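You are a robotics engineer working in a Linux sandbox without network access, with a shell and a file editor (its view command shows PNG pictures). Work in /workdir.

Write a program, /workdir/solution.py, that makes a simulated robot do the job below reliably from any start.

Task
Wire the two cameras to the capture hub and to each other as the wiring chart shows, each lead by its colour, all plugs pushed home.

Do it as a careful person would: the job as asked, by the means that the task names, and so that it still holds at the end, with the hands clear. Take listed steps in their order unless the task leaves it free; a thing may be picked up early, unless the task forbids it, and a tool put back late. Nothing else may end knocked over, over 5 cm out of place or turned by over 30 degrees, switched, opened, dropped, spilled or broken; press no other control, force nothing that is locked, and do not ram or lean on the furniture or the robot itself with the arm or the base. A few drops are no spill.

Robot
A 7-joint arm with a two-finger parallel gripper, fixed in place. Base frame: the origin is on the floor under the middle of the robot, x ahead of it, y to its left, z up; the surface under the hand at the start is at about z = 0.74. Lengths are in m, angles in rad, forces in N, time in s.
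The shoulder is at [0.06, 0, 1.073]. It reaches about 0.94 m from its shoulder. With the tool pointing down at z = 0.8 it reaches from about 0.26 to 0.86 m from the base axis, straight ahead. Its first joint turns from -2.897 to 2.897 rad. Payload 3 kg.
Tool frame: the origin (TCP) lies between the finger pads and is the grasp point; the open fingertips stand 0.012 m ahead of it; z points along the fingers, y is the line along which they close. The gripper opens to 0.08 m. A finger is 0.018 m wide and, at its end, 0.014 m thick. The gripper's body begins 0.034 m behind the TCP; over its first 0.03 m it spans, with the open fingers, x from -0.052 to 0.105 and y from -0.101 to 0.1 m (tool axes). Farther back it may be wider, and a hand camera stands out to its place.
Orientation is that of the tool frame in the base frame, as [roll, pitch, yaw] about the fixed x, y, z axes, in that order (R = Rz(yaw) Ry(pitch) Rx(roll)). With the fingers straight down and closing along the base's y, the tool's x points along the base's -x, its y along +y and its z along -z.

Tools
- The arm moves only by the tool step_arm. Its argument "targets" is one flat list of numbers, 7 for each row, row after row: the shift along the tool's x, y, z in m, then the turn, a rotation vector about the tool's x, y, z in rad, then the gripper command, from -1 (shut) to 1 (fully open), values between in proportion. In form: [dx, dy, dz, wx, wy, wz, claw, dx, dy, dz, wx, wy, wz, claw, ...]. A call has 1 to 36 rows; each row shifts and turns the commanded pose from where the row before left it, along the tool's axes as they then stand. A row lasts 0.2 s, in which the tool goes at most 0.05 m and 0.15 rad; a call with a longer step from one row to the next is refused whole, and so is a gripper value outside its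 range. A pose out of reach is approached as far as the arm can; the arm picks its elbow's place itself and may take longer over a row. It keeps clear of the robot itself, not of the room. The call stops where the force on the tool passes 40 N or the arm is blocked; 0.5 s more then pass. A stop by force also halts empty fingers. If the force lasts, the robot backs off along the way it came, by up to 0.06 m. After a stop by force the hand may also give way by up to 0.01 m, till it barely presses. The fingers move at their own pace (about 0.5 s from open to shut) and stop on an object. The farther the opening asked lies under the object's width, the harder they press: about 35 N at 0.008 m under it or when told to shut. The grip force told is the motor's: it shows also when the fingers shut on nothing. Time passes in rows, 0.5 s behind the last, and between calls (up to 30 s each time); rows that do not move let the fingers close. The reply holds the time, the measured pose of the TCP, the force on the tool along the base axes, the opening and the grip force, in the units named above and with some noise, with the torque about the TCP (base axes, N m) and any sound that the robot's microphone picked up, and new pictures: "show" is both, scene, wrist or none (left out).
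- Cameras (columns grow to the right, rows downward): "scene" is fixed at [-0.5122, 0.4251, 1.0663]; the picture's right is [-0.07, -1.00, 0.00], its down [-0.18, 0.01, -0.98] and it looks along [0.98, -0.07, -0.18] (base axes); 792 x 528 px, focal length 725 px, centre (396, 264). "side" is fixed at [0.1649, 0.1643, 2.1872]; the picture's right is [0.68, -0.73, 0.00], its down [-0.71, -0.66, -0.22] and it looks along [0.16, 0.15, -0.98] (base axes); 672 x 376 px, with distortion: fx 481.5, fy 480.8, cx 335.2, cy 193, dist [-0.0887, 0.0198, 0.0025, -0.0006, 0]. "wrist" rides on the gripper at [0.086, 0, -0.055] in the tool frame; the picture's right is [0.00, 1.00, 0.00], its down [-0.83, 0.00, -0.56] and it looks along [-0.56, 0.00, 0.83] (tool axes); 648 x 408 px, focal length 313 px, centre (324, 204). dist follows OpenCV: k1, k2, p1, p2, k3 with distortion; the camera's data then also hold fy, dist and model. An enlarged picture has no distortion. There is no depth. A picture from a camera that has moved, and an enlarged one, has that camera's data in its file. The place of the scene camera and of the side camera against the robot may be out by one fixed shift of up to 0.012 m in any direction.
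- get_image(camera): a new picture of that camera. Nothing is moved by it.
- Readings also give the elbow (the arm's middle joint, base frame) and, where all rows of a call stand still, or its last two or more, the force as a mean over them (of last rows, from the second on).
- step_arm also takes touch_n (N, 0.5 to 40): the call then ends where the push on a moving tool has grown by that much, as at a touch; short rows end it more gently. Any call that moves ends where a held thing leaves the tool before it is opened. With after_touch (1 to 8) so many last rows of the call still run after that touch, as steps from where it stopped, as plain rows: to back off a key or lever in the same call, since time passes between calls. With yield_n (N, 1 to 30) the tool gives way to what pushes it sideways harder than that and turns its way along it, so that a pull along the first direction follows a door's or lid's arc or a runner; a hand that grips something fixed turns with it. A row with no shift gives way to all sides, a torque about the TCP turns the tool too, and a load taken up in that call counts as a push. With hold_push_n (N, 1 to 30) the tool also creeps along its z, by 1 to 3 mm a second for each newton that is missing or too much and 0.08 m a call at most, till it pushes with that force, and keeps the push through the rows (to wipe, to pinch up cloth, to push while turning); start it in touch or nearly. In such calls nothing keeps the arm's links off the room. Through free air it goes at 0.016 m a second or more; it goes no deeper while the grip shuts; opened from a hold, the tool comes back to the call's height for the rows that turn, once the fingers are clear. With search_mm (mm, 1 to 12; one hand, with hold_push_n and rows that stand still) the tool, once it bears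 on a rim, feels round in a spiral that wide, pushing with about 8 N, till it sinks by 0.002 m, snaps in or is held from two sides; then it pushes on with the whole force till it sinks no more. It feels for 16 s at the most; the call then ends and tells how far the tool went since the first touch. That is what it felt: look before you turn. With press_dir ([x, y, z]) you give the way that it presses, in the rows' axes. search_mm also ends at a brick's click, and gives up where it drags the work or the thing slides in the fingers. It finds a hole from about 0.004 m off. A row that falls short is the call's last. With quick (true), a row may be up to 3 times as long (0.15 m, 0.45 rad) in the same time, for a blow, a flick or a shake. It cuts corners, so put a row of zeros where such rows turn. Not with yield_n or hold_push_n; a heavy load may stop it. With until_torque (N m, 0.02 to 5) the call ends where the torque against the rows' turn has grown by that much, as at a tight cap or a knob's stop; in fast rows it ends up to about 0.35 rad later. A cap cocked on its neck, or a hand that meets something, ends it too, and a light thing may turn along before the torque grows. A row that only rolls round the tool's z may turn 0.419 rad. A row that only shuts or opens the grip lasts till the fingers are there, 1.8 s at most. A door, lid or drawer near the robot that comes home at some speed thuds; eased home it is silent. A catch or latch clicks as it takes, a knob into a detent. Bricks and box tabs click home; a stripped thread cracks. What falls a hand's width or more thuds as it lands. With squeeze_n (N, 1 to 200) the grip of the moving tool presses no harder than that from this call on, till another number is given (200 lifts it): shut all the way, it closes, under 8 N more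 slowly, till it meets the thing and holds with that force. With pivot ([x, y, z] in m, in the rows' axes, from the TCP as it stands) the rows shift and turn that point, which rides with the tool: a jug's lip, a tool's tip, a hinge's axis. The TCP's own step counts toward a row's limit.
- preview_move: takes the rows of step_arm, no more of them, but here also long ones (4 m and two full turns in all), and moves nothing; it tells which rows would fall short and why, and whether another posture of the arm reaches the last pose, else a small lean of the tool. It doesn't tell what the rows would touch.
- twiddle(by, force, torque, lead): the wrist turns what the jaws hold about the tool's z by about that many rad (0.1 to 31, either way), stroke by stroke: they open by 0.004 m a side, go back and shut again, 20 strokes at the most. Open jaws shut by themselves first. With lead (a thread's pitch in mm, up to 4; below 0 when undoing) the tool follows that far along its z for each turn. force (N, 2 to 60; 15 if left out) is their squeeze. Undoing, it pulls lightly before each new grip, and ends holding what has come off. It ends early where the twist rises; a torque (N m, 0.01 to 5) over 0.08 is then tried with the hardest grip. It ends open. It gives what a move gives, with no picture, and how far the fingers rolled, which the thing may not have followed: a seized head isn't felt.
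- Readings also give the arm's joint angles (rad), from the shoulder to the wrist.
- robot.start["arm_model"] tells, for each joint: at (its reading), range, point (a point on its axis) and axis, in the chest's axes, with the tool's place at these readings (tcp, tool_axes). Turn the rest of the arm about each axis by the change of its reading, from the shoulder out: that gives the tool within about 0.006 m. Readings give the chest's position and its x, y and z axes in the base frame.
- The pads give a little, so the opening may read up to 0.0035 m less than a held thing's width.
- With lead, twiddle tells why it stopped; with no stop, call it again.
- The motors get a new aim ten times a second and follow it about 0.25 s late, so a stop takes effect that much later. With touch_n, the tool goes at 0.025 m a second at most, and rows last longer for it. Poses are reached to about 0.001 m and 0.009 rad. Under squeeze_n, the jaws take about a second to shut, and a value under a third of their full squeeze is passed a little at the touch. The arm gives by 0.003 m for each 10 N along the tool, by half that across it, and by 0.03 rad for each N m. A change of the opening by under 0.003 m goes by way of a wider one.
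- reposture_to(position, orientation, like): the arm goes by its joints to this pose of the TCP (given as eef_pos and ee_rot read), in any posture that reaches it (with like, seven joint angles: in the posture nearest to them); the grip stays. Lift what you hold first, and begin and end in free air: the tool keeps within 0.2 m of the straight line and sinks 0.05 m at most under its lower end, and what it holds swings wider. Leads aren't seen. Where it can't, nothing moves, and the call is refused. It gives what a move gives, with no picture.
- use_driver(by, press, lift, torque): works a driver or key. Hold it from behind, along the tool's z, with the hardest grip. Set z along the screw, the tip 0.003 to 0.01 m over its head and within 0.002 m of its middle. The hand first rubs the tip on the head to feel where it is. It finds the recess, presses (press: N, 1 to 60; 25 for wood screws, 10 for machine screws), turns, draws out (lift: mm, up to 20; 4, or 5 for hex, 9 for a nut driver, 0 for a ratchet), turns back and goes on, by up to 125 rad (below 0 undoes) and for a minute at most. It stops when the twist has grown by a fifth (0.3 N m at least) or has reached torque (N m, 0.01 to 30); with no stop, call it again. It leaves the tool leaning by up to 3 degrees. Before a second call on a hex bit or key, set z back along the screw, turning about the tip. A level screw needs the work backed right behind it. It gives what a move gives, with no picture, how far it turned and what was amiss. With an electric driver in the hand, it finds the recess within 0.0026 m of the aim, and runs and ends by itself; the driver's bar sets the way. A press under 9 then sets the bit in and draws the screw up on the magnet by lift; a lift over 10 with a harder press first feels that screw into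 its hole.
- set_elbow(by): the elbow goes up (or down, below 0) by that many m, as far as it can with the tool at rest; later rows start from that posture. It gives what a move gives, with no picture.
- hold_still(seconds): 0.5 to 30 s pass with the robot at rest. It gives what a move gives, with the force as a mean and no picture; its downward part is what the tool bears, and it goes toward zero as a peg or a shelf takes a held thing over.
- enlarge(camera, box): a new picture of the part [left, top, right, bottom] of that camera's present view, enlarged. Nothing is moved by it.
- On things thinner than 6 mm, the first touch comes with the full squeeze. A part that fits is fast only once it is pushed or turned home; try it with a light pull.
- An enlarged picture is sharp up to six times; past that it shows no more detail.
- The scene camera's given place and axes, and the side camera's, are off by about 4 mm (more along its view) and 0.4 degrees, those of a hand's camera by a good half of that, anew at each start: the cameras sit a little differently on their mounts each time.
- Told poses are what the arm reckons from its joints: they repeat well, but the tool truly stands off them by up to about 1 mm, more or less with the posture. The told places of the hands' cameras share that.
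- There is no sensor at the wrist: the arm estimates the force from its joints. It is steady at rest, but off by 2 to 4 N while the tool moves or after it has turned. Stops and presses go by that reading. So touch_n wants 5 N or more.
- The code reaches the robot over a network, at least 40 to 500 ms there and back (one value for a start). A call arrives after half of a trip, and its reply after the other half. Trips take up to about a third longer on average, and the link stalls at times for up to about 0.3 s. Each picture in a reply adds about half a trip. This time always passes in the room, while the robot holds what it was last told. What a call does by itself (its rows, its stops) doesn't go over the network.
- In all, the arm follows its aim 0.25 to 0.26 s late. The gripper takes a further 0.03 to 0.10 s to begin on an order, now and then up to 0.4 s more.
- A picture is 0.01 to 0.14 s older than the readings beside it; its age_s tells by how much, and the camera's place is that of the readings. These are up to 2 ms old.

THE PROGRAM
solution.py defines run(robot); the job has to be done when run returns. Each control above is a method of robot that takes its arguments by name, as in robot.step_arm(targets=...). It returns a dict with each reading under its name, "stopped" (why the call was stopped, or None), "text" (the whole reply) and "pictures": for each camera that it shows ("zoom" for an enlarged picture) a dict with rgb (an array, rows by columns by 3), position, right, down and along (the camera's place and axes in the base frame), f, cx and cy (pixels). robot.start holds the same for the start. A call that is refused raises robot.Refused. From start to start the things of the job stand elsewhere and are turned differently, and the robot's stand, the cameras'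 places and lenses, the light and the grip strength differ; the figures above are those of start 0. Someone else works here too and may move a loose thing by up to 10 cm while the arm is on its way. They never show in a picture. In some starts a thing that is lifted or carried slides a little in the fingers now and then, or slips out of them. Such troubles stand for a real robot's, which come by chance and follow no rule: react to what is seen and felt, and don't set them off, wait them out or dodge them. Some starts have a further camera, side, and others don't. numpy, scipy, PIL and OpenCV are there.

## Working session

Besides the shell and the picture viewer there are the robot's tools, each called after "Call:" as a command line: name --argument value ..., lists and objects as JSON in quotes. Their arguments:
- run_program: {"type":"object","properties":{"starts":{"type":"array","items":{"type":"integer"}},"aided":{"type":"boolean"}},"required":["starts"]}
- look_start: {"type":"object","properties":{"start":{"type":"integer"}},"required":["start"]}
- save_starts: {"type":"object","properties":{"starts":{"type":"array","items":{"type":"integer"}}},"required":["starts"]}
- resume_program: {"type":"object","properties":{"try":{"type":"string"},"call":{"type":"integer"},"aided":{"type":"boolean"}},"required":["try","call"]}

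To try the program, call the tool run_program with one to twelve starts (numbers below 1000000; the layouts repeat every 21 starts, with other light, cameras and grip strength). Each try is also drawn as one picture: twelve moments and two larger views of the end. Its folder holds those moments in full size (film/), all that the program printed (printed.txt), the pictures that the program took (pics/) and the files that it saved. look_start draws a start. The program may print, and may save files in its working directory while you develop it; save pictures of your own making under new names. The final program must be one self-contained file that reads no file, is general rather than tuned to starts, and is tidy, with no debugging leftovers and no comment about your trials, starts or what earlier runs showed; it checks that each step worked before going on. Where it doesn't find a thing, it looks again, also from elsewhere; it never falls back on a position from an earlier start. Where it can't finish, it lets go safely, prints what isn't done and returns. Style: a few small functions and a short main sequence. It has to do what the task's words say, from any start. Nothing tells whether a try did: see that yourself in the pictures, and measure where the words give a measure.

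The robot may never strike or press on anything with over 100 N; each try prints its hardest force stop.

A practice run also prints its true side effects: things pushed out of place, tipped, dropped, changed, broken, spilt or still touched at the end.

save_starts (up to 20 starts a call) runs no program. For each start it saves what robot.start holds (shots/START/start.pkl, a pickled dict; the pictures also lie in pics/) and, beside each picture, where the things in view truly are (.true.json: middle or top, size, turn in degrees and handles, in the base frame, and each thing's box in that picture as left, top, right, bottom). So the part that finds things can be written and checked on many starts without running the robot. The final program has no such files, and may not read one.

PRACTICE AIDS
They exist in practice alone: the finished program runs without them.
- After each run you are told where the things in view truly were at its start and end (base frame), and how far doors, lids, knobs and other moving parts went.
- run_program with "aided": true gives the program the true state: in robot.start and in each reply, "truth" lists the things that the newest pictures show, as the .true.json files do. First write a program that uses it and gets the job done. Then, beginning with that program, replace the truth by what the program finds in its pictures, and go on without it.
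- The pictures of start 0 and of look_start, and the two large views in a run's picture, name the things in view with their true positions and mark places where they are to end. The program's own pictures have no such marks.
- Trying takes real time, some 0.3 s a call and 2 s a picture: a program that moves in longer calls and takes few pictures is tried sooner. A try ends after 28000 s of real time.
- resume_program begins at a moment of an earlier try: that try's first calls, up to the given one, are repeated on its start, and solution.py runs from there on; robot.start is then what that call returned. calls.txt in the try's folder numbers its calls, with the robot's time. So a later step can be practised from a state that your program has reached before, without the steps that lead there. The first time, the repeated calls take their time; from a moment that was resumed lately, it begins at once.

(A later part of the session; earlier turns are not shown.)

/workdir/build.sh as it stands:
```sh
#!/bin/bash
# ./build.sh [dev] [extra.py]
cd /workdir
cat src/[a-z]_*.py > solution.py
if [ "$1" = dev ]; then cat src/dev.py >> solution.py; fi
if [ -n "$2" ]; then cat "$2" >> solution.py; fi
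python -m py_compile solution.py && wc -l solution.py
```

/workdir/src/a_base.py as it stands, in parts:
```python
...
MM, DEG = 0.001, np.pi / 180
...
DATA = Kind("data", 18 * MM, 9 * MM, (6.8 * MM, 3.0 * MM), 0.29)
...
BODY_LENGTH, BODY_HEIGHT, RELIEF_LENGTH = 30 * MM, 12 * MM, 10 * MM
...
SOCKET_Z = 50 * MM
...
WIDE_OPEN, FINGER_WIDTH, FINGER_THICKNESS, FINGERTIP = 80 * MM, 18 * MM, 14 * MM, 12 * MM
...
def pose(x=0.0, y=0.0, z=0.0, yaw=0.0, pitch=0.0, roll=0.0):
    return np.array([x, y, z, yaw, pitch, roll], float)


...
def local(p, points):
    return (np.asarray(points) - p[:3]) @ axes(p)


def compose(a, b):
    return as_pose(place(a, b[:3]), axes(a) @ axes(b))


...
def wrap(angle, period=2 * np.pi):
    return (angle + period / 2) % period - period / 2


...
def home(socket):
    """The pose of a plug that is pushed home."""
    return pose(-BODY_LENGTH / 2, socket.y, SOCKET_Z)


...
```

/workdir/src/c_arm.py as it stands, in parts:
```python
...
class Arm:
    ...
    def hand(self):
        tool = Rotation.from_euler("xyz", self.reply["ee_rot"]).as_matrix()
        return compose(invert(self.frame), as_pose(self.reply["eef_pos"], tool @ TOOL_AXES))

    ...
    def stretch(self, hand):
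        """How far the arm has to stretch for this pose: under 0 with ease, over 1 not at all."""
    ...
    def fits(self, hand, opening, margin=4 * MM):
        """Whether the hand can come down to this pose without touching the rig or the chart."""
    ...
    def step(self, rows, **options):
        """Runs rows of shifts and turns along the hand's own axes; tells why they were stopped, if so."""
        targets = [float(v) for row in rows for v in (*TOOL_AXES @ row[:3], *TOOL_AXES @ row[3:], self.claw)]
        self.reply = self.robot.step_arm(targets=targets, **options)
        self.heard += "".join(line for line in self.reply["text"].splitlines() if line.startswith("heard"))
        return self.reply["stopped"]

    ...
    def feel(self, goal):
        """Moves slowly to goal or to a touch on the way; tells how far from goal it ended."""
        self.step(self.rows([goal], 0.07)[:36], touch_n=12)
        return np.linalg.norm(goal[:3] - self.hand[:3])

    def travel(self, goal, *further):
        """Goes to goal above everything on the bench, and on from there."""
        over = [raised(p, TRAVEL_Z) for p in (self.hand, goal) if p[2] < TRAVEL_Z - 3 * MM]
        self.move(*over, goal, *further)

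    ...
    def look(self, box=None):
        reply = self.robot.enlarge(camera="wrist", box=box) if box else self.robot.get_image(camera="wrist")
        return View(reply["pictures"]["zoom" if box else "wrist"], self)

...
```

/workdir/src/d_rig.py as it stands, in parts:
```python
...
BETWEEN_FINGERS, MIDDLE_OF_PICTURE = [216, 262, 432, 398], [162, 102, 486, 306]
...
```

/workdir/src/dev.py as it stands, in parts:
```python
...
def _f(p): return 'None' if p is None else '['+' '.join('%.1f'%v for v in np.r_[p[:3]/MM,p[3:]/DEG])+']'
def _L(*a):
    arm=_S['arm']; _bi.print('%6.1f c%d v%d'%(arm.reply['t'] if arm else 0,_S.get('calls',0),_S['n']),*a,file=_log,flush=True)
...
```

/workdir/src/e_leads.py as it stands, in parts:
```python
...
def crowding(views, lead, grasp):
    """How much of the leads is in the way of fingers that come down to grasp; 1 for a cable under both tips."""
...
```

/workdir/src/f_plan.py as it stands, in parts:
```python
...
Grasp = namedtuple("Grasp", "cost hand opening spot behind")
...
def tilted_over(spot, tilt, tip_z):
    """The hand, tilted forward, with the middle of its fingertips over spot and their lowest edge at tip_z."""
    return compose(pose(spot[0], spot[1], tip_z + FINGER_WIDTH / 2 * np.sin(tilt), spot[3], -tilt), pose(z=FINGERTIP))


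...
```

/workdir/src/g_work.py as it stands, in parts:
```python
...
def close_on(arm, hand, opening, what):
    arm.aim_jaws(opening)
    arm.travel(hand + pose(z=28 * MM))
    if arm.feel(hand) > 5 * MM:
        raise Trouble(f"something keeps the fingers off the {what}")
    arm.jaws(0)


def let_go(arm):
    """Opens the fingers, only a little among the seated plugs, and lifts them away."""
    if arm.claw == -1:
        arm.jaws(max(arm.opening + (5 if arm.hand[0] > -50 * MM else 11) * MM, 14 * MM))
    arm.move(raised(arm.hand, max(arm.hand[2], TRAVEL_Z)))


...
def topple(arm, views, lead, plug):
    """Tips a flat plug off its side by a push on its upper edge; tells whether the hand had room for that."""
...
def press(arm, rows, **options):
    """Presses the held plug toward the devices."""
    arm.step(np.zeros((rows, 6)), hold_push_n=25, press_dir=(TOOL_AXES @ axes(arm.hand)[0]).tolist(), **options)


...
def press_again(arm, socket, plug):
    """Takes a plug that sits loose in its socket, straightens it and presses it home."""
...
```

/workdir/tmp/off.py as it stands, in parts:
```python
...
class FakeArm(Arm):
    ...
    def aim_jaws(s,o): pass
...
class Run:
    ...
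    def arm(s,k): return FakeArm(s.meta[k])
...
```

```bash
cd /workdir && cat src/g_work.py src/dev.py
```

```text
# ---------------------------------------------------------------- handling the leads

def close_on(arm, hand, opening, what):
    arm.aim_jaws(opening)
    arm.travel(hand + pose(z=28 * MM))
    if arm.feel(hand) > 5 * MM:
        raise Trouble(f"something keeps the fingers off the {what}")
    arm.jaws(0)


def let_go(arm):
    """Opens the fingers, only a little among the seated plugs, and lifts them away."""
    if arm.claw == -1:
        arm.jaws(max(arm.opening + (5 if arm.hand[0] > -50 * MM else 11) * MM, 14 * MM))
    arm.move(raised(arm.hand, max(arm.hand[2], TRAVEL_Z)))


def shift_plug(arm, bench, views, job, plug):
    """Draws a plug out by its cable and lays it where the hand has room."""
    views = views + close_views(arm, trace_cable(views, job.lead, plug)[:20][-1])
    grasp, route, goal = plan_shift(arm, bench, views, job, plug)
    close_on(arm, grasp.hand, grasp.opening, f"{job.lead.colour} cable")
    if not 1 * MM < arm.opening < 5.5 * MM:
        raise Trouble(f"the fingers do not hold the {job.lead.colour} cable")
    arm.move(*route, pace=0.5)
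    arm.feel(goal)
    let_go(arm)


def topple(arm, views, lead, plug):
    """Tips a flat plug off its side by a push on its upper edge; tells whether the hand had room for that."""
    hand = pose(*plug[:2], FINGERTIP + BODY_HEIGHT + 1.5 * MM, wrap(plug[3], np.pi))
    grasp = Grasp(0, hand, 26 * MM, plug, 0)
    if not arm.fits(hand, 74 * MM) or crowding(views, lead, grasp) > 3:
        return False
    arm.aim_jaws(grasp.opening)
    arm.travel(hand + pose(z=28 * MM))
    if arm.feel(hand) < 3 * MM:
        arm.feel(compose(hand, pose(y=(-1) ** lead.shifts * 24 * MM)))
    let_go(arm)
    return True


def held_shape(arm, lead):
    """The shape of the held plug, rolled as the jaws' opening tells; a round tip goes in at any roll."""
    shapes = [plug_shape(lead.kind, roll * DEG) for roll in ((0,) if lead.kind is DATA else (0, 45, 90))]
    misfits = [abs(np.ptp(body[:, 1]) - PAD_GIVE - arm.opening) for body, _ in shapes]
    if min(misfits) > 1.7 * MM:
        raise Trouble(f"the fingers do not hold the {lead.colour} plug")
    return shapes[np.argmin(misfits)]


def measure_grip(arm, job, grip):
    """Holds the plug over the bench in front of its socket; tells its pose in the hand, where it may have slid."""
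    colour = job.lead.colour
    starts = [pose(x * MM, 0, z * MM, 0, pitch) for pitch, x, z in product((0, 0.25, -0.25), (0, -6, 6), (0, -4))]
    for x, y in ((-0.14, 0), (-0.16, 0.02)):
        arm.move(pose(x, job.socket.y + y, CARRY_Z - grip[2]))
        shape, views = held_shape(arm, job.lead), [arm.look(BETWEEN_FINGERS)]
        expected = compose(arm.hand, grip)
        plug, quality = fit(shape, views, colour, expected, pose(*[0.7 * MM] * 3, *[1 * DEG] * 3), 2 * MM)
        if quality < 0.75:
            slack = pose(6 * MM, 0.7 * MM, 4 * MM, 2 * DEG, 12 * DEG, 1 * DEG)
            slid = best_fit(shape, views, colour, expected, slack, 3 * MM, starts, 0.85)
            plug, quality = slid if slid[1] > quality + 0.12 else (plug, quality)
        if quality > 0.4:
            return compose(invert(arm.hand), plug) * [1, 1, 1, 1, 1, 0]
    raise Trouble(f"the {colour} plug is not to be made out in the hand")


def press(arm, rows, **options):
    """Presses the held plug toward the devices."""
    arm.step(np.zeros((rows, 6)), hold_push_n=25, press_dir=(TOOL_AXES @ axes(arm.hand)[0]).tolist(), **options)


def push_home(arm, socket, grip):
    """Sets the held plug before its socket and presses it in; tells whether it snapped home."""
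    goal = compose(home(socket), invert(grip))
    if arm.stretch(goal) > 1.2 or not -32 * DEG < goal[4] < 14 * DEG:
        raise Trouble("the plug sits askew in the fingers")
    before = goal - pose(socket.kind.tip + 10 * MM)
    above = before + pose(-10 * MM, 0, CARRY_Z - SOCKET_Z)
    arm.move(above, before)
    snaps = arm.heard.count("snap")
    arm.feel(goal - pose(socket.kind.tip + 1.5 * MM))
    press(arm, 2, search_mm=5)
    if arm.heard.count("snap") > snaps and arm.hand[0] > goal[0] - 3 * MM:
        return True
    arm.move(before, above, pace=0.4)
    return False


def plug_in(arm, job, plug, grasp):
    close_on(arm, grasp.hand, grasp.opening, f"{job.lead.colour} plug")
    held_shape(arm, job.lead)
    grip = compose(invert(arm.hand), pose(*plug[:5])) * [1, 0, 1, 0, 1, 0]
    lifted = raised(arm.hand, CARRY_Z - grip[2])
    arm.move(lifted, lifted - pose(max(lifted[0] + 60 * MM, 0)), pace=0.7)
    for _ in range(2):
        grip = measure_grip(arm, job, grip)
        if push_home(arm, job.socket, grip):
            arm.seated[job.socket] = job.lead.colour
            return let_go(arm)
    raise Trouble(f"the {job.lead.colour} plug does not go into {job.socket.device}")


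def press_again(arm, socket, plug):
    """Takes a plug that sits loose in its socket, straightens it and presses it home."""
    hands = [tilted_over(pose(plug[0] - 4 * MM, socket.y), tilt * DEG, SOCKET_Z - 3.5 * MM) for tilt in range(0, 25, 6)]
    straight = min(hands, key=lambda hand: max(arm.stretch(hand + pose(5 * MM)), 0.3))
    close_on(arm, straight + pose(y=plug[1] - socket.y, yaw=plug[3]), socket.kind.width + 5 * MM, "loose plug")
    arm.feel(straight)
    press(arm, 12)
    let_go(arm)


def back_off(arm):
    """Lays down a plug that the hand still holds, clear of the seated leads, and lifts the hand away."""
    try:
        if arm.claw == -1 and arm.opening > 9 * MM and arm.hand[2] > 30 * MM:
            spot = pose(min(arm.hand[0], -0.185), *arm.hand[1:4])
            arm.move(spot, raised(spot, 40 * MM), pace=0.5)
            arm.feel(raised(spot, FINGERTIP + 3 * MM))
        let_go(arm)
    except (Trouble, arm.robot.Refused) as trouble:
        print(f"While backing off, {trouble}.")
        arm.jaws(arm.opening + 8 * MM)


def loose_seats(arm, tolerance):
    """Looks at the seated plugs; strikes off those that are gone, and tells the poses of those that sit loose."""
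    views, loose = socket_views(arm, 45 * MM), {}
    slack = pose(8 * MM, 1 * MM, 0.15 * MM, 8 * DEG, 3 * DEG, 2 * DEG)
    arm.heard = ""
    for socket, colour in list(arm.seated.items()):
        rolls = (0,) if socket.kind is DATA else (0, np.pi / 4)
        starts = [pose(x * MM, 0, 0, yaw) for x, yaw in product((0, -4, -8), (0, 0.15, -0.15))]
        view = min(views, key=lambda v: abs(v.eye[1] - socket.y))
        shapes = [[part - [BODY_LENGTH / 2, 0, 0] for part in plug_shape(socket.kind, roll)] for roll in rolls]
        front, quality = max((best_fit(shape, [view], colour, pose(0, socket.y, SOCKET_Z), slack, 3 * MM, starts, 0.75)
                              for shape in shapes), key=lambda found: found[1])
        if quality < 0.4:
            del arm.seated[socket]
        elif 9 * MM * abs(front[3]) - front[0] > tolerance:
            loose[socket] = compose(front, pose(-BODY_LENGTH / 2))
    return loose


def secure_seats(arm):
    """Presses home again whatever has worked loose; tells the sockets whose plugs stay loose."""
    for tolerance in (1.1 * MM, 1.5 * MM, 1.5 * MM):
        loose = loose_seats(arm, tolerance)
        if not loose:
            return []
        for socket, plug in loose.items():
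            press_again(arm, socket, plug)
    return list(loose_seats(arm, 1.8 * MM))


def do_job(arm, bench, job):
    """Plugs in the job's plug if it can be taken where it lies, else tips or shifts it."""
    lead = job.lead
    rough = far_end(bench, lead) if job.plug is None else job.plug
    views = close_views(arm, rough)
    plug = None if job.plug is None else measure_plug(views, lead, rough)
    if plug is None and job.plug is not None and lead.setbacks < 1:
        raise Trouble(f"the {lead.colour} plug is not where it was seen")
    free = not (plug is None or job.clear_of or lead.setbacks > 1 or lead.shifts < 4 and is_covered(views, lead, plug))
    on_side = free and lead.kind is DATA and abs(plug[5]) > 30 * DEG
    grasp = free and not on_side and freest(body_grasps(arm, plug, job.socket), views, lead, 2 + lead.shifts / 2)
    if grasp:
        plug_in(arm, job, plug, grasp)
    elif not (on_side and lead.shifts % 3 < 2 and topple(arm, views, lead, plug)):
        shift_plug(arm, bench, views, job, rough if plug is None else plug)
    lead.shifts, lead.setbacks = 0 if grasp or job.clear_of else lead.shifts + 1, 0


def connect_leads(arm, leads):
    """Works on one plug after the other, looking over the bench anew before each; tells the plugs that stay loose."""
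    for _ in range(70):
        job = None
        try:
            if len(arm.seated) == len(SOCKETS) or "pop" in arm.heard:
                still_loose = secure_seats(arm)
                if len(arm.seated) == len(SOCKETS):
                    return still_loose
            bench = survey(arm, (0, 0.03, -0.03)[sum(lead.setbacks for lead in leads) % 3])
            job = next_job(arm, leads, bench)
            job.lead.turns += 1
            do_job(arm, bench, job)
        except Trouble as trouble:
            print(f"Trying again: {trouble}.")
            if job and not job.clear_of:
                job.lead.setbacks += 1
            back_off(arm)
    return []


def run(robot):
    arm, loose = Arm(robot), []
    try:
        find_rig(arm)
        calibrate_camera(arm)
        locate_sockets(arm)
        loose = connect_leads(arm, read_chart(arm))
    except (Trouble, robot.Refused) as trouble:
        print(f"Giving up: {trouble}.")
    back_off(arm)
    missing = [f"a {s.kind.name} socket of {s.device}" for s in SOCKETS if s not in arm.seated or s in loose]
    print("Not wired: " + ", ".join(missing) + "." if missing else "All ten plugs are home.")


# ================================================================ DEV HOOKS (not part of the final program)
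from collections import Counter
import pickle as _pk, time as _time, builtins as _bi, traceback as _tb
_log=open('log.txt','w'); _meta=open('views.pkl','wb'); _S={'n':0,'arm':None,'truth':{}, 'stat':Counter()}
def _f(p): return 'None' if p is None else '['+' '.join('%.1f'%v for v in np.r_[p[:3]/MM,p[3:]/DEG])+']'
def _L(*a):
    arm=_S['arm']; _bi.print('%6.1f c%d v%d'%(arm.reply['t'] if arm else 0,_S.get('calls',0),_S['n']),*a,file=_log,flush=True)
def print(*a): _L('PRINT',*a); _S['p']=_S.get('p',0)+1; (_S['p']<6 or not a[0].startswith('Try')) and _bi.print(*[str(x)[:90] for x in a])
def _truth(reply):
    T=reply.get('truth')
    if T is None: return
    T=T['things'] if isinstance(T,dict) else T
    _S['truth']=[t for t in T if 'plug' in t['name']]
def _true(colour,kind,near):
    arm=_S['arm']; out=[]
    for t in _S['truth'] or []:
        if t['name'].startswith(colour):
            p=pose(*local(arm.frame,t['centre']),wrap(np.radians(t.get('yaw',0)+90)-arm.frame[3]))
            if abs(wrap(p[3]-near[3]))>np.pi/2: p[3]=wrap(p[3]+np.pi)
            p=compose(p,pose(-(kind.tip-10*MM)/2)); out.append((distance(p,near),p,t.get('tilt')))
    if not out: return ''
    _,p,tilt=min(out,key=lambda o:o[0]); return 'ERR %s tilt %s'%(_f((near-p)[:4]),tilt)
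_vi=View.__init__
def _vinit(self,picture,arm):
    _vi(self,picture,arm); self.n=_S['n']; _S['n']+=1
    _pk.dump(dict(pic={k:v for k,v in picture.items() if k!='rgb'},hand=arm.hand,opening=arm.opening,seated=[SOCKETS.index(s) for s in arm.seated],frame=arm.frame,mount_error=arm.mount_error,white=arm.white,truth=_S['truth']),_meta); _meta.flush()
View.__init__=_vinit
class _Robot:
    def __init__(s,r): s.r=r; s.start=r.start; s.Refused=r.Refused
    def __getattr__(s,k):
        def call(**kw):
            _S['calls']=_S.get('calls',0)+1
            rep=getattr(s.r,k)(**kw); _truth(rep)
            ex=[l for l in rep['text'].split('\n') if l.startswith(('heard','stopped','the tool went')) ]
            if k=='step_arm' and (ex or rep['stopped']):
                arm=_S['arm']; arm.reply=rep
                _L('   step',_f(arm.hand),'w %.1f'%(rep['width']*1e3),'F',np.round(np.array(rep['wrist_force'])@axes(arm.frame),1),[e[:110] for e in ex] or rep['stopped'])
            return rep
        return call
def _hook(name,fmt):
    f=globals()[name]
    def g(*a,**k):
        t=_time.process_time()
        try: r=f(*a,**k)
        except Trouble as e:
            _L(name,'TROUBLE',e); raise
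        s=fmt(r,*a,**k)
        if s is not None: _L(name,s,'(%.1fs)'%(_time.process_time()-t))
        return r
    globals()[name]=g
_ai=Arm.__init__
def _ainit(self,robot): _ai(self,robot); _S['arm']=self
Arm.__init__=_ainit
_hook('match_rig',lambda r,*a:'%s %.2f'%(_f(r[0]),r[1]))
_hook('best_fit',lambda r,parts,views,colour,guess,slack,*a:(_S.update(q=r[1]),'seat %s y%.0f %s q %.2f'%(colour,guess[1]/MM,_f(r[0]-guess),r[1]) if abs(slack[2]-0.15*MM)<1e-9 else None)[1])
_hook('calibrate_camera',lambda r,arm:'%s q %.2f white %s'%(np.round(arm.mount_error/MM,1),_S['q'],np.round(arm.white,2)))
_hook('locate_sockets',lambda r,arm:'%s q %.2f'%(_f(arm.frame),_S['q']))
_hook('chart_marks',lambda r,v:' '.join(r))
_hook('find_plugs',lambda r,bench,lead,n:'%s %d: '%(lead.colour,n)+' '.join(_f(p[[0,1,2,3]]) for p in r))
_hook('far_end',lambda r,*a:_f(r))
_hook('next_job',lambda r,*a:'>>> %s %s -> %d %s'%(r.lead.colour,_f(None if r.plug is None else r.plug[:4]),SOCKETS.index(r.socket),'CLEAR' if r.clear_of else ''))
_hook('measure_plug',lambda r,v,lead,rough:'%s q %.2f %s'%(_f(r),_S['q'],'' if r is None else _true(lead.colour,lead.kind,r)))
_hook('is_covered',lambda r,*a:'COVERED' if r else None)
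_hook('trace_cable',lambda r,*a:'%d %s'%(len(r),_f(r[-1][:4])))
_hook('freest',lambda r,gs,views,lead,lim:None if lim%3==0 and lead.shifts!=2 else 'none' if r is None else None if r.behind>0.02 else '%s cost %.1f crowd %.1f'%(_f(r.hand[:5]),r.cost,crowding(views,lead,r)))
_hook('lying_on',lambda r,views,*a:str(r) if len(views)>3 else None)
_hook('plan_shift',lambda r,arm,bench,views,job,plug:(_S['stat'].update(['shift']),'%s open %.0f behind %.0f cost %.1f crowd %.1f n%d z%.0f -> %s'%(_f(r[0].hand[:5]),r[0].opening/MM,r[0].behind/MM,r[0].cost,crowding(views,job.lead,r[0]),len(r[1]),r[1][-2][2]/MM,_f(r[2][:4])))[1])
_hook('topple',lambda r,*a:(_S['stat'].update(['topple']),str(r))[1])
_hook('close_on',lambda r,arm,hand,*a:'off %s w %.1f'%(_f((arm.hand-hand)[:3]),arm.opening/MM))
_hook('press_again',lambda r,arm,s,p:(_S['stat'].update(['again']),str(SOCKETS.index(s)))[1])
_hook('fit',lambda r,parts,views,colour,guess,slack,*a:(_S.update(q0=r[1],q=0) if abs(slack[2]-0.7*MM)<1e-9 else None))
_hook('measure_grip',lambda r,arm,job,grip:'%s was %s q %.2f/%.2f w %.1f %s'%(_f(r[:5]),_f(grip[:5]),_S['q0'],_S['q'],arm.opening/MM,_true(job.lead.colour,job.socket.kind,compose(arm.hand,r))))
_hook('push_home',lambda r,arm,s,grip:(_S['stat'].update(['push_'+str(r)]),'%s off %s'%(r,_f((arm.hand-compose(home(s),invert(grip)))[:5])))[1])
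_hook('loose_seats',lambda r,arm,t:'%s loose %s'%(sorted(SOCKETS.index(s) for s in arm.seated),sorted(SOCKETS.index(s) for s in r)))
_run=run
def run(robot):
    try: _run(_Robot(robot))
    except Exception:
        _L(_tb.format_exc()); _bi.print(_tb.format_exc()[-900:])
    _bi.print(dict(_S['stat']))
```

```bash
cd /workdir && cat tmp/mkresume.py && echo ---- && cat tmp/resume.py && echo ---- && cat tmp/lg.sh tmp/seat.py tmp/v.py && ls runs && cat runs/014*/log.txt | cut -c1-200 | tail -50
```

```text
# mkresume.py RUN viewidx 'code' -> tmp/resume.py (dev only)
exec(open('/workdir/tmp/off.py').read())
m=Run(sys.argv[1]).meta[int(sys.argv[2])]; body=sys.argv[3] if len(sys.argv)>3 else 'print(connect_leads(arm,leads), len(arm.seated))'
open('/workdir/tmp/resume.py','w').write(f'''

def run(robot):
    robot=_Robot(robot); arm=Arm(robot); COL={COL!r}
    arm.frame=np.array({m['frame'].tolist()}); arm.mount_error=np.array({m['mount_error'].tolist()}); arm.white=np.array({m['white'].tolist()})
    arm.seated={{SOCKETS[i]:COL[i] for i in {m['seated']}}}
    leads=[Lead(c,[s for s,k in zip(SOCKETS,COL) if k==c],SOCKETS[COL.index(c)].kind) for c in dict.fromkeys(COL)]
    try:
'''+''.join('        '+l+'\n' for l in body.split('\n'))+'''    except Exception:
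        _L(_tb.format_exc()); _bi.print(_tb.format_exc()[-900:])
    _bi.print(dict(_S['stat']))
''')
----


def run(robot):
    robot=_Robot(robot); arm=Arm(robot); COL=['red', 'blue', 'yellow', 'red', 'blue', 'green', 'black', 'black', 'green', 'yellow']
    arm.frame=np.array([0.5482203354694819, 0.5910980325454799, 0.74, 0.7853176276387207, -0.0, 0.0]); arm.mount_error=np.array([0.0011869487910798897, 0.0038547327917136066, -0.00041547590280626324]); arm.white=np.array([0.9844598174095154, 1.021751046180725, 0.9937891960144043])
    arm.seated={SOCKETS[i]:COL[i] for i in [9, 2, 4, 1]}
    leads=[Lead(c,[s for s,k in zip(SOCKETS,COL) if k==c],SOCKETS[COL.index(c)].kind) for c in dict.fromkeys(COL)]
    try:
        for _ in range(5):
            try:
                bench=survey(arm); job=next_job(arm,leads,bench)
                if job.lead.colour!="green": break
                do_job(arm,bench,job)
            except Trouble as t: print("Trying",t); job.lead.setbacks+=1; back_off(arm)
        # pull seated plugs out a little and let secure_seats repair them
        for i,d in ((1,3),(2,4),(4,2.5),(9,7)):
            s=SOCKETS[i]; h=tilted_over(pose(-19*MM,s.y),6*DEG,SOCKET_Z-3.5*MM)
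            close_on(arm,h,s.kind.width+5*MM,"x"); arm.move(arm.hand-pose((d+1)*MM),pace=0.1); let_go(arm)
        print(secure_seats(arm))
    except Exception:
        _L(_tb.format_exc()); _bi.print(_tb.format_exc()[-900:])
    _bi.print(dict(_S['stat']))
----
#!/bin/bash
# lg.sh RUN [regex]
d=$(ls -d /workdir/runs/*$1 | tail -1)
sed 's/the tool went since the first touch/went/; s/stopped in row 2: it sank and bears again[^]]*/SANK/; s/ ([0-9.]*s)$//; s/\.0\b//g; s/(the readings are from.*//; s/ 6 \([-0-9]*\) 0 0\]/ \1]/' $d/log.txt | grep -E "${2:-.}" | cut -c1-200
exec(open('/workdir/tmp/off.py').read())
COL='red blue yellow red blue green black black green yellow'.split()
for name in sys.argv[1:]:
    R=Run(name); last={}; print('==',name); fr=R.meta[-1]['frame']
    for k,m in enumerate(R.meta):
        for t in m['truth'] or []:
            c=local(fr,t['centre'])
            for i,s in enumerate(SOCKETS):
                d=c-[-15*MM+(s.kind.tip-10*MM)/2,s.y,50*MM]
                if t['name'].startswith(COL[i]) and np.abs(d).max()<12*MM:
                    v=np.r_[d/MM,wrap(np.radians(t['yaw']+90)-fr[3],np.pi)/DEG,t['tilt']-90]
                    if i not in last or np.abs(v-last[i]).max()>0.9:
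                        print('  v%d'%k,i,COL[i],np.round(v,1),'' if i in last else 'NEW'); last[i]=v
# v.py RUN cols scale idx...   (idx with suffix l = labels); pictures turned upright
exec(open('/workdir/tmp/off.py').read())
R=Run(sys.argv[1]); ims=[]
for a in sys.argv[4:]:
    if ':' in a: r,a=a.split(':'); R=Run(r)
    k=int(a.rstrip('lmh'))
    if a.endswith('m'): im=cv2.resize(mapim(R.maps(k).flat),None,fx=1.2,fy=1.2)
    elif a.endswith('h'): im=cv2.resize(heightim(R.maps(k)),None,fx=1.2,fy=1.2)
    else:
        v=R.view(k); im=(labels(v) if a.endswith('l') else bgr(v))[::-1,::-1].copy()
    cv2.putText(im,a,(5,22),0,0.7,(255,255,0),2); ims.append(im)
save(ims,int(sys.argv[2]),scale=float(sys.argv[3]))
003_start0
004_start0
005_start0
006_start0
007_start1
007_start2
007_start3
007_start4
007_start5
007_start7
008_start0
009_start1
009_start2
009_start4
009_start5
010_start0
010_start3
010_start5
010_start8
011_start21
011_start22
011_start23
011_start24
011_start25
011_start26
011_start27
011_start28
011_start29
011_start30
011_start31
011_start32
012_start0
012_start10
012_start3
012_start5
013_start3
014_start3
 366.2 c10 v5 find_plugs red 2: [-202.0 404.0 6.0 36.0] [-152.0 328.0 6.0 36.0] (0.2s)
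 366.2 c10 v5 find_plugs black 2: [-166.0 -354.0 6.0 36.0] [-112.0 -428.0 6.0 36.0] (0.2s)
 366.2 c10 v5 find_plugs green 2: [-202.0 -244.0 6.0 -96.0] [-102.0 -294.0 6.0 -48.0] (0.2s)
 366.2 c10 v5 next_job >>> green [-202.0 -244.0 6.0 -96.0] -> 5  (0.7s)
 376.6 c16 v8 measure_plug [-203.6 -245.6 9.4 -98.0 0.2 -88.0] q 0.70 ERR [1.3 0.1 0.4 39.0] tilt 90 (0.4s)
 387.1 c20 v8 topple True (0.0s)
 398.0 c30 v13 find_plugs red 2: [-202.0 404.0 6.0 36.0] [-152.0 328.0 6.0 36.0] (0.2s)
 398.0 c30 v13 find_plugs black 2: [-166.0 -354.0 6.0 36.0] [-108.0 -426.0 6.0 36.0] (0.2s)
 398.0 c30 v13 find_plugs green 2: [-216.0 -240.0 6.0 -108.0] [-102.0 -294.0 6.0 -48.0] (0.2s)
 398.0 c30 v13 next_job >>> green [-216.0 -240.0 6.0 -108.0] -> 5  (0.7s)
 406.7 c36 v16 measure_plug [-216.7 -241.8 8.7 -107.6 0.9 -88.0] q 0.92 ERR [1.5 0.4 -0.3 14.4] tilt 90 (0.4s)
 416.9 c40 v16 topple True (0.0s)
 429.4 c50 v21 find_plugs red 2: [-202.0 404.0 6.0 36.0] [-152.0 328.0 6.0 36.0] (0.2s)
 429.4 c50 v21 find_plugs black 2: [-164.0 -354.0 6.0 36.0] [-108.0 -426.0 6.0 36.0] (0.2s)
 429.4 c50 v21 find_plugs green 2: [-198.0 -250.0 6.0 -96.0] [-100.0 -294.0 6.0 -48.0] (0.2s)
 429.4 c50 v21 next_job >>> green [-198.0 -250.0 6.0 -96.0] -> 5  (0.6s)
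 439.5 c56 v24 measure_plug [-196.5 -248.9 9.1 -92.1 1.1 -87.7] q 0.92 ERR [1.3 -0.4 0.1 44.9] tilt 90 (0.5s)
 439.5 c56 v24 trace_cable 28 [-98.6 -173.9 2.0 150.5] (0.1s)
 445.6 c62 v27 trace_cable 24 [-115.2 -182.7 18.6 -122.9] (0.3s)
 445.6 c62 v27 lying_on ['yellow'] (0.0s)
 445.6 c62 v27 freest none (0.0s)
 445.6 c62 v27 plan_shift [-194.5 -209.0 17.6 75.0 -0.0] open 17 behind 40 cost 2.2 crowd 0.1 n5 z34 -> [-219.4 -125.1 15.0 112.8] (1.0s)
 454.2 c65 v27 close_on off [0.9 0.1 -0.0] w 2.7 (0.0s)
 476.2 c79 v32 find_plugs red 2: [-202.0 404.0 6.0 36.0] [-152.0 328.0 6.0 36.0] (0.2s)
 476.2 c79 v32 find_plugs black 2: [-164.0 -352.0 6.0 36.0] [-110.0 -426.0 6.0 36.0] (0.2s)
 476.2 c79 v32 find_plugs green 2: [-224.0 -142.0 6.0 -108.0] [-126.0 -256.0 6.0 -60.0] (0.3s)
 476.2 c79 v32 next_job >>> green [-224.0 -142.0 6.0 -108.0] -> 5  (0.7s)
 485.9 c85 v35 measure_plug [-222.9 -143.8 9.5 -108.5 0.1 -87.8] q 0.92 ERR [0.4 0.1 0.5 22.5] tilt 90 (0.4s)
 496.1 c89 v35 topple True (0.0s)
 506.9 c99 v40 find_plugs red 2: [-204.0 402.0 6.0 36.0] [-152.0 328.0 6.0 36.0] (0.2s)
 506.9 c99 v40 find_plugs black 2: [-166.0 -354.0 6.0 36.0] [-110.0 -426.0 6.0 36.0] (0.2s)
 506.9 c99 v40 find_plugs green 2: [-206.0 -150.0 6.0 -96.0] [-126.0 -254.0 6.0 -60.0] (0.2s)
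 506.9 c99 v40 next_job >>> green [-206.0 -150.0 6.0 -96.0] -> 5  (0.7s)
 515.5 c105 v43 measure_plug [-204.9 -151.7 9.2 -95.1 0.8 -87.8] q 0.90 ERR [0.4 0.1 0.2 -2.1] tilt 90 (0.4s)
 525.9 c109 v43 topple True (0.2s)
 533.8 c112 v43 close_on off [-0.1 -0.2 0.9] w 17.0 (0.0s)
 542.0 c117 v43    step [-20.5 147.2 65.3 -0.1 -6.4 0.4] w 18.0 F [-2.3 -1.8  2. ] ['stopped in row 10: the force on the tool changed by as much as was asked; the commanded pose now lies on the r']
 542.0 c117 v43 close_on TROUBLE something keeps the fingers off the x
 542.0 c117 v43 Traceback (most recent call last):
  File "solution.py", line 1136, in run
    close_on(arm,h,s.kind.width+5*MM,"x"); arm.move(arm.hand-pose((d+1)*MM),pace=0.1); let_go(arm)
    ~~~~~~~~^^^^^^^^^^^^^^^^^^^^^^^^^^^^^
  File "solution.py", line 1082, in g
    try: r=f(*a,**k)
           ~^^^^^^^^
  File "solution.py", line 833, in close_on
    raise Trouble(f"something keeps the fingers off the {what}")
<run_path>.Trouble: something keeps the fingers off the x
```

```bash
cd /workdir && python - <<'E'
import re
p='src/g_work.py'; s=open(p).read()
a=s.index('def topple'); b=s.index('def held_shape')
s=s[:a]+'''def topple(arm, views, lead, plug):
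    """Tips a flat plug off its side by wiping across its top; tells whether the hand had room for that."""
    side, top = (-1) ** lead.shifts, pose(*plug[:2], FINGERTIP + DATA.width, wrap(plug[3], np.pi))
    if not arm.fits(top, 50 * MM) or crowding(views, lead, Grasp(0, top, 24 * MM, plug, 0)) > 3:
        return False
    arm.aim_jaws(0)
    top = compose(top, pose(y=-side * FINGER_THICKNESS / 2))
    arm.travel(top + pose(z=12 * MM))
    arm.feel(top)
    arm.step([pose()] * 2 + [pose(y=side * 2 * MM)] * 10, hold_push_n=7)
    let_go(arm)
    return True


'''+s[b:]
a=s.index('def press_again'); b=s.index('def back_off')
s=s[:a]+'''def press_again(arm, socket, plug):
    """Takes a plug that sits loose in its socket by its strain relief, straightens it and presses it home."""
    relief = compose(plug, pose(-BODY_LENGTH / 2 - FINGER_WIDTH / 2 - 2.5 * MM))
    hands = [tilted_over(pose(relief[0], socket.y), tilt * DEG, SOCKET_Z - 6 * MM) for tilt in range(0, 25, 6)]
    straight = min(hands, key=lambda hand: max(arm.stretch(hand + pose(5 * MM)), 0.3))
    close_on(arm, straight + pose(y=relief[1] - socket.y, yaw=plug[3]), 17 * MM, "loose plug")
    arm.feel(straight)
    press(arm, 12)
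    let_go(arm)


'''+s[b:]
open(p,'w').write(s)
E
grep -n "def press_again" -A14 src_v2/g_work.py
python tmp/mkresume.py 012_start3 86 'for _ in range(3):
    try:
        bench=survey(arm); job=next_job(arm,leads,bench)
        if job.lead.colour!="green": break
        do_job(arm,bench,job)
        if len(arm.seated)>4: break
    except Trouble as t: print("Trying",t); job.lead.setbacks+=1; back_off(arm)
for i,d in ((1,3),(2,4),(4,2.5),(9,7)):
    s=SOCKETS[i]; h=tilted_over(pose(-19*MM,s.y),6*DEG,SOCKET_Z-3.5*MM)
    try: close_on(arm,h,s.kind.width+2.5*MM,"x"); arm.move(arm.hand-pose((d+1.5)*MM),pace=0.1); arm.jaws(s.kind.width+3*MM); let_go(arm)
    except Trouble as t: print("Trying",t); back_off(arm)
print(secure_seats(arm))' && ./build.sh dev tmp/resume.py
```

```text
97:def press_again(arm, socket, plug):
98-    """Takes a plug that sits loose in its socket by the strain relief, straightens it and presses it home."""
99-    for tilt in np.arange(0, 25, 6) * DEG:
100-        behind = pose(-BODY_LENGTH / 2 - 2.5 * MM - FINGER_WIDTH / 2 * np.cos(tilt))
101-        straight = tilted_over(compose(home(socket), behind) + pose(plug[0] - home(socket)[0]), tilt, SOCKET_Z - 6 * MM)
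102-        if arm.stretch(straight + pose(10 * MM)) < 0.5:
103-            break
104-    neck = compose(plug, behind)
105-    close_on(arm, straight + pose(0, neck[1] - socket.y, neck[2] - SOCKET_Z), 17 * MM, "loose plug")
106-    arm.feel(straight)
107-    press(arm, 2)
108-    let_go(arm)
109-
110-
111-def back_off(arm):
1142 solution.py
```

Call:
resume_program --try "012_start3" --call 233 --aided true

```text
start 3: the program ran to its end; ended at 579 s after 138 calls; force stops 1, the hardest at 40 N; side effects: none; picture: runs/015_start3/film.png
truly, at the start (base frame, m): red lead middle [0.148, 0.631, 0.742]; red plug middle [0.12, 0.73, 0.746], turned -10.0 degrees; red plug middle [0.21, 0.714, 0.746], turned -10.0 degrees; blue lead middle [0.287, 0.67, 0.743]; blue plug middle [0.307, 0.778, 0.746], turned -40.0 degrees; blue plug middle [0.391, 0.707, 0.746], turned -40.0 degrees; yellow lead middle [0.39, 0.457, 0.743]; yellow plug middle [0.389, 0.637, 0.746], turned -50.0 degrees; yellow plug middle [0.567, 0.426, 0.746], turned -50.0 degrees; green lead middle [0.635, 0.348, 0.743]; green plug middle [0.656, 0.455, 0.746], turned -41.0 degrees; green plug middle [0.739, 0.383, 0.746], turned -41.0 degrees; black lead middle [0.715, 0.127, 0.743]; black plug middle [0.682, 0.224, 0.746], turned -8.0 degrees; black plug middle [0.773, 0.212, 0.746], turned -8.0 degrees
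truly, at the end (base frame, m): red lead middle [0.146, 0.63, 0.741]; red plug middle [0.12, 0.73, 0.746], turned -10.0 degrees; red plug middle [0.209, 0.712, 0.746], turned -13.0 degrees; blue lead middle [0.402, 0.586, 0.783]; blue plug middle [0.41, 0.707, 0.79], turned -45.0 degrees; blue plug middle [0.521, 0.595, 0.791], turned -45.0 degrees; yellow lead middle [0.501, 0.492, 0.757]; yellow plug middle [0.435, 0.685, 0.789], turned -44.0 degrees; yellow plug middle [0.689, 0.43, 0.789], turned -45.0 degrees; green lead middle [0.587, 0.359, 0.75]; green plug middle [0.617, 0.295, 0.749], turned -132.0 degrees; green plug middle [0.666, 0.313, 0.746], turned -107.0 degrees; black lead middle [0.715, 0.127, 0.743]; black plug middle [0.682, 0.224, 0.746], turned -8.0 degrees; black plug middle [0.773, 0.212, 0.746], turned -8.0 degrees; wiring chart middle [0.757, 0.731, 0.873], turned -47.0 degrees
Trying something keeps the fingers off the x
[]
{'topple': 2, 'shift': 1, 'again': 4}
```

```bash
cd /workdir && tmp/lg.sh 015_start3 | grep -v find_plugs | cut -c1-170; python tmp/seat.py 015_start3
```

```text
 366.1 c10 v5 next_job >>> green [-204 -246 6 -96] -> 5 
 376.2 c16 v8 measure_plug [-203.4 -245.8 9 -98 0.4 -87.8] q 0.92 ERR [1.5 -0.1 -0 39] tilt 90
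 388.3 c21 v8 topple True
 399.8 c31 v13 next_job >>> green [-218 -244 6 -108] -> 5 
 409.3 c37 v16 measure_plug [-217.6 -244.3 9.4 -107.8 0.3 -87.5] q 0.92 ERR [1.3 -0 0.4 15.2] tilt 90
 417.3 c40 v16    step [-213.5 -245.6 30.2 72.4 -0 0] w 0 F [-2.5  1.5  2.3] ['stopped in row 10: the force on the tool passed its limit at 40 N 
 420 c42 v16 topple True
 430.5 c52 v21 next_job >>> green [-210 -248 6 -108] -> 5 
 439.5 c58 v24 measure_plug [-207.9 -247.7 8.9 -101.6 1 -88] q 0.88 ERR [1.3 -0.6 -0.1 31.4] tilt 90
 439.5 c58 v24 trace_cable 28 [-101.6 -174.2 4 145.3]
 445.6 c64 v27 trace_cable 40 [-169.3 -193.5 2 78.2]
 445.6 c64 v27 lying_on ['yellow']
 445.6 c64 v27 freest none
 445.6 c64 v27 freest none
 445.6 c64 v27 freest none
 445.6 c64 v27 freest none
 445.6 c64 v27 plan_shift [-199.2 -208.6 17.3 75 -0] open 16 behind 40 cost 2 crowd 0 n5 z33 -> [-166.3 -220.5 15 92.8]
 454.2 c67 v27 close_on off [-0.3 0.2 0.5] w 2.5
 470.8 c74 v27 close_on off [0.4 0 -0.3] w 17.2
 479.4 c79 v27    step [-21 147.1 65.9 0.2 -5.9 -0] w 15.2 F [-1.7 -1.3  0.9] ['stopped in row 10: the force on the tool changed by as much as was asked; the commanded po
 479.4 c79 v27 close_on TROUBLE something keeps the fingers off the x
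 479.4 c79 v27 PRINT Trying something keeps the fingers off the x
 487.4 c83 v27 close_on off [0 -0.6 0] w 17.2
 497.8 c89 v27 close_on off [0 -0.1 0.1] w 12.2
 509.4 c98 v30 best_fit seat yellow y-213 [-7.7 0.4 -0 -2.7 -0.9 -0.1] q 0.94
 509.4 c98 v30 best_fit seat yellow y-213 [-6.3 0.2 -0 -2.7 -0.8 0.2] q 0.59
 509.4 c98 v30 best_fit seat yellow y147 [-0.8 -0.1 0 0.3 -0.2 0.5] q 0.91
 509.4 c98 v30 best_fit seat yellow y147 [-0.9 -0.5 0 -0.3 -0.3 -0.1] q 0.76
 509.4 c98 v30 best_fit seat blue y22 [-1.2 -0.5 -0 0.6 0.1 0.2] q 0.95
 509.4 c98 v30 best_fit seat blue y180 [-1.1 -0.3 -0 -0.2 -0.3 0.1] q 0.94
 509.4 c98 v30 loose_seats [1, 2, 4, 9] loose [1, 4, 9]
 515.3 c101 v30 close_on off [-0.1 -0.4 -0.5] w 5.8
 523.8 c105 v30 press_again 9
 530.4 c108 v30 close_on off [0.6 -0.8 0.4] w 6.4
 537.7 c112 v30 press_again 4
 544 c115 v30 close_on off [0.1 -1 -0.4] w 6
 551.6 c119 v30 press_again 1
 556.9 c125 v33 best_fit seat yellow y-213 [-2.7 -0.2 0 -0.5 -1.1 -0] q 0.95
 556.9 c125 v33 best_fit seat yellow y-213 [-3.3 -0.3 -0 -0.8 -0.6 0.2] q 0.72
 556.9 c125 v33 best_fit seat yellow y147 [-0.5 -0.1 0 0.5 -0.1 0.5] q 0.93
 556.9 c125 v33 best_fit seat yellow y147 [-0.6 -0.6 0 -0.2 -0.2 -0.2] q 0.77
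 556.9 c125 v33 best_fit seat blue y22 [1 0.3 -0 -0.6 1 -0.1] q 0.95
 556.9 c125 v33 best_fit seat blue y180 [0.9 -0.2 -0 0.1 0.3 -0] q 0.94
 556.9 c125 v33 loose_seats [1, 2, 4, 9] loose [9]
 562.7 c128 v33 close_on off [-0 0.5 0.1] w 6.5
 570.9 c132 v33 press_again 9
 578.7 c138 v36 best_fit seat yellow y-213 [-0.4 0 0 -0.4 -0.6 0.1] q 0.94
 578.7 c138 v36 best_fit seat yellow y-213 [-0.6 -0.2 -0 -0.7 -0.6 0.2] q 0.75
 578.7 c138 v36 best_fit seat yellow y147 [-1 -0.2 0 0.5 -0.1 0.5] q 0.88
 578.7 c138 v36 best_fit seat yellow y147 [-1.2 -0.7 0 -0.2 -0.2 -0.2] q 0.77
 578.7 c138 v36 best_fit seat blue y22 [1.2 0.1 -0 -0.5 1 -0.1] q 0.94
 578.7 c138 v36 best_fit seat blue y180 [0.3 -0.3 -0 0.2 0.5 0] q 0.94
 578.7 c138 v36 loose_seats [1, 2, 4, 9] loose []
 578.7 c138 v36 PRINT []
== 015_start3
  v0 1 blue [-0.3 -0.3  0.   0.  -1. ] NEW
  v0 4 blue [-1.  0.  0.  0. -1.] NEW
  v0 2 yellow [-0.7 -0.5  0.   1.   0. ] NEW
  v0 9 yellow [-0.6  0.2  0.   0.   0. ] NEW
  v27 1 blue [-1.7 -0.3  0.   0.   0. ] 
  v27 4 blue [-1.7 -0.7  0.   0.   0. ] 
  v27 2 yellow [-0.7 -0.5 -1.   1.   2. ] 
  v27 9 yellow [-7.7  0.2 -1.  -2.   3. ] 
  v30 1 blue [-0.3 -0.3  0.   0.  -1. ] 
  v30 4 blue [-1.  0.  1.  0. -4.] 
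  v30 2 yellow [-0.7 -0.5 -1.   1.   1. ] 
  v30 9 yellow [-4.9  0.2 -1.  -1.   2. ] 
  v33 9 yellow [-1.4 -0.5 -1.   0.   2. ] 
```

View /workdir/runs/015_start3/film.png

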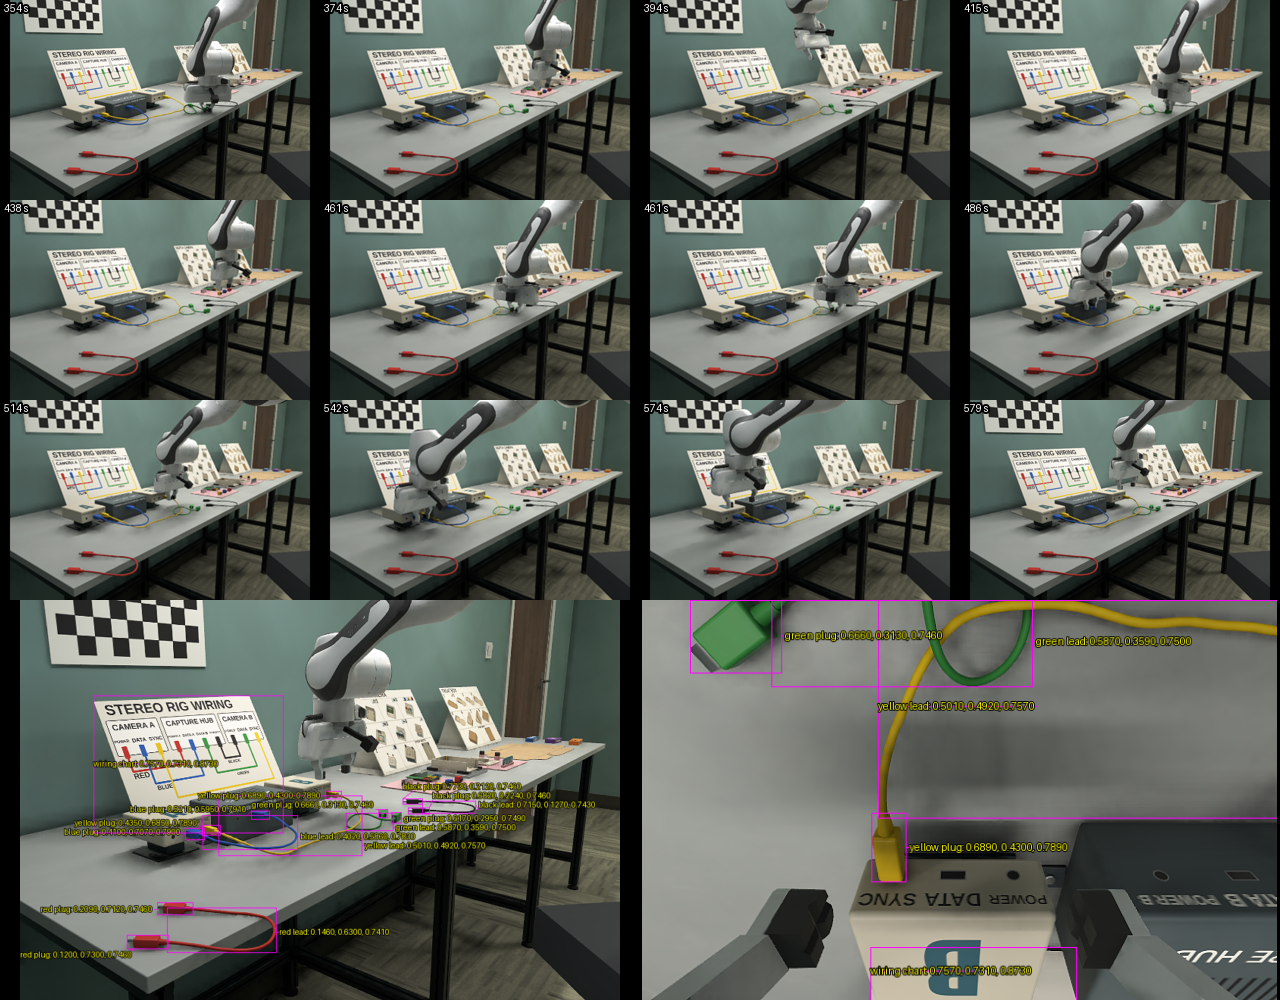

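```bash
cd /workdir
python - <<'E'
p='/workdir/src/g_work.py'; s=open(p).read()
a=s.index('def topple'); b=s.index('def held_shape')
s=s[:a]+'''def topple(arm, views, lead, plug):
    """Tips a flat plug off its side: a finger bears on the edge of its top and wipes outward.

    Tells whether the hand had room for that.
    """
    side, opening = (-1) ** lead.shifts, 16 * MM
    top = pose(*plug[:2], FINGERTIP + DATA.width, wrap(plug[3], np.pi))
    if not arm.fits(top, 50 * MM) or crowding(views, lead, Grasp(0, top, opening, plug, 0)) > 3:
        return False
    arm.aim_jaws(opening)
    top = compose(top, pose(y=side * (1.5 * MM - opening / 2)))
    arm.travel(top + pose(z=8 * MM))
    arm.feel(top)
    arm.look(BETWEEN_FINGERS); _L(_f(arm.hand - top), [t['centre'] for t in _S['truth'] if 'green' in t['name']])
    for _ in range(3):
        arm.step([pose()] + [pose(y=side * 1.5 * MM)] * 4 + [pose()], hold_push_n=5)
        arm.look(BETWEEN_FINGERS); _L(_f(local(top, arm.hand[:3])), np.round(arm.reply['wrist_force'], 1), [t['centre'] for t in _S['truth'] if 'green' in t['name']])
    let_go(arm)
    return True


'''+s[b:]
open(p,'w').write(s)
E
python tmp/mkresume.py 012_start3 86 'for _ in range(2):
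    try:
        bench=survey(arm); job=next_job(arm,leads,bench)
        if job.lead.colour!="green": break
        do_job(arm,bench,job)
        if len(arm.seated)>4: break
    except Trouble as t: print("Trying",t); job.lead.setbacks+=1; back_off(arm)' && ./build.sh dev tmp/resume.py
```

```text
1144 solution.py
```

Call:
resume_program --try "012_start3" --call 233 --aided true

```text
start 3: the program ran to its end; ended at 442 s after 58 calls; force stops 0; side effects: none; picture: runs/016_start3/film.png
truly, at the start (base frame, m): red lead middle [0.148, 0.631, 0.742]; red plug middle [0.12, 0.73, 0.746], turned -10.0 degrees; red plug middle [0.21, 0.714, 0.746], turned -10.0 degrees; blue lead middle [0.287, 0.67, 0.743]; blue plug middle [0.307, 0.778, 0.746], turned -40.0 degrees; blue plug middle [0.391, 0.707, 0.746], turned -40.0 degrees; yellow lead middle [0.39, 0.457, 0.743]; yellow plug middle [0.389, 0.637, 0.746], turned -50.0 degrees; yellow plug middle [0.567, 0.426, 0.746], turned -50.0 degrees; green lead middle [0.635, 0.348, 0.743]; green plug middle [0.656, 0.455, 0.746], turned -41.0 degrees; green plug middle [0.739, 0.383, 0.746], turned -41.0 degrees; black lead middle [0.715, 0.127, 0.743]; black plug middle [0.682, 0.224, 0.746], turned -8.0 degrees; black plug middle [0.773, 0.212, 0.746], turned -8.0 degrees
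truly, at the end (base frame, m): red lead middle [0.146, 0.63, 0.741]; red plug middle [0.12, 0.73, 0.746], turned -10.0 degrees; red plug middle [0.209, 0.712, 0.746], turned -13.0 degrees; blue lead middle [0.402, 0.586, 0.78]; blue plug middle [0.41, 0.707, 0.79], turned -45.0 degrees; blue plug middle [0.521, 0.595, 0.79], turned -45.0 degrees; yellow lead middle [0.502, 0.49, 0.76]; yellow plug middle [0.435, 0.685, 0.79], turned -44.0 degrees; yellow plug middle [0.689, 0.431, 0.79], turned -45.0 degrees; green lead middle [0.557, 0.35, 0.75]; green plug middle [0.568, 0.291, 0.749], turned -161.0 degrees; green plug middle [0.653, 0.315, 0.746], turned -95.0 degrees; black lead middle [0.715, 0.127, 0.743]; black plug middle [0.682, 0.224, 0.746], turned -8.0 degrees; black plug middle [0.773, 0.212, 0.746], turned -8.0 degrees; lens module middle [0.896, 0.097, 0.754], turned -45.0 degrees
{'topple': 2, 'shift': 2}
```

```bash
cd /workdir; tmp/lg.sh 016_start3 | grep -v find_plugs | cut -c1-170
```

```text
 366.1 c10 v5 next_job >>> green [-204 -246 6 -96] -> 5 
 374.8 c16 v8 measure_plug [-203.2 -245.8 8.8 -97.6 1 -87.9] q 0.92 ERR [1.7 -0.1 -0.2 39.4] tilt 90
 374.8 c16 v8 topple False
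 374.8 c16 v8 trace_cable 25 [-110.6 -181.8 15.2 -139.9]
 381.3 c22 v11 trace_cable 24 [-119.2 -179.5 20.2 -100.5]
 381.3 c22 v11 lying_on ['yellow']
 381.3 c22 v11 plan_shift [-197.1 -206.3 17.2 75 -0] open 17 behind 40 cost 2.1 crowd 0.1 n5 z33 -> [-166.1 -220.5 15 98.6]
 389.9 c25 v11 close_on off [-0.2 -0 -0.7] w 2.5
 409.9 c39 v16 next_job >>> green [-156 -256 6 -72] -> 5 
 419.4 c45 v19 measure_plug [-156.9 -258.5 9.8 -76.4 2 -87.7] q 0.91 ERR [1 0.1 0.8 5.6] tilt 90
 419.4 c45 v19 topple False
 419.4 c45 v19 trace_cable 40 [-131.6 -186.3 24 1.4]
 425.5 c51 v22 trace_cable 40 [-155.6 -159.5 2 51.8]
 425.5 c51 v22 lying_on ['yellow']
 425.5 c51 v22 plan_shift [-166.2 -219.6 17.6 -75 -0] open 15 behind 40 cost 2.3 crowd 0.2 n5 z34 -> [-206.8 -200.6 15 -79.3]
 434.3 c54 v22 close_on off [0.5 0.5 0.3] w 2.7
```

```bash
cd /workdir && sed -i 's/Grasp(0, top, opening, plug, 0)) > 3/Grasp(0, top, 24 * MM, plug, 0)) > 3/' src/g_work.py && ./build.sh dev tmp/resume.py
```

```text
1144 solution.py
```

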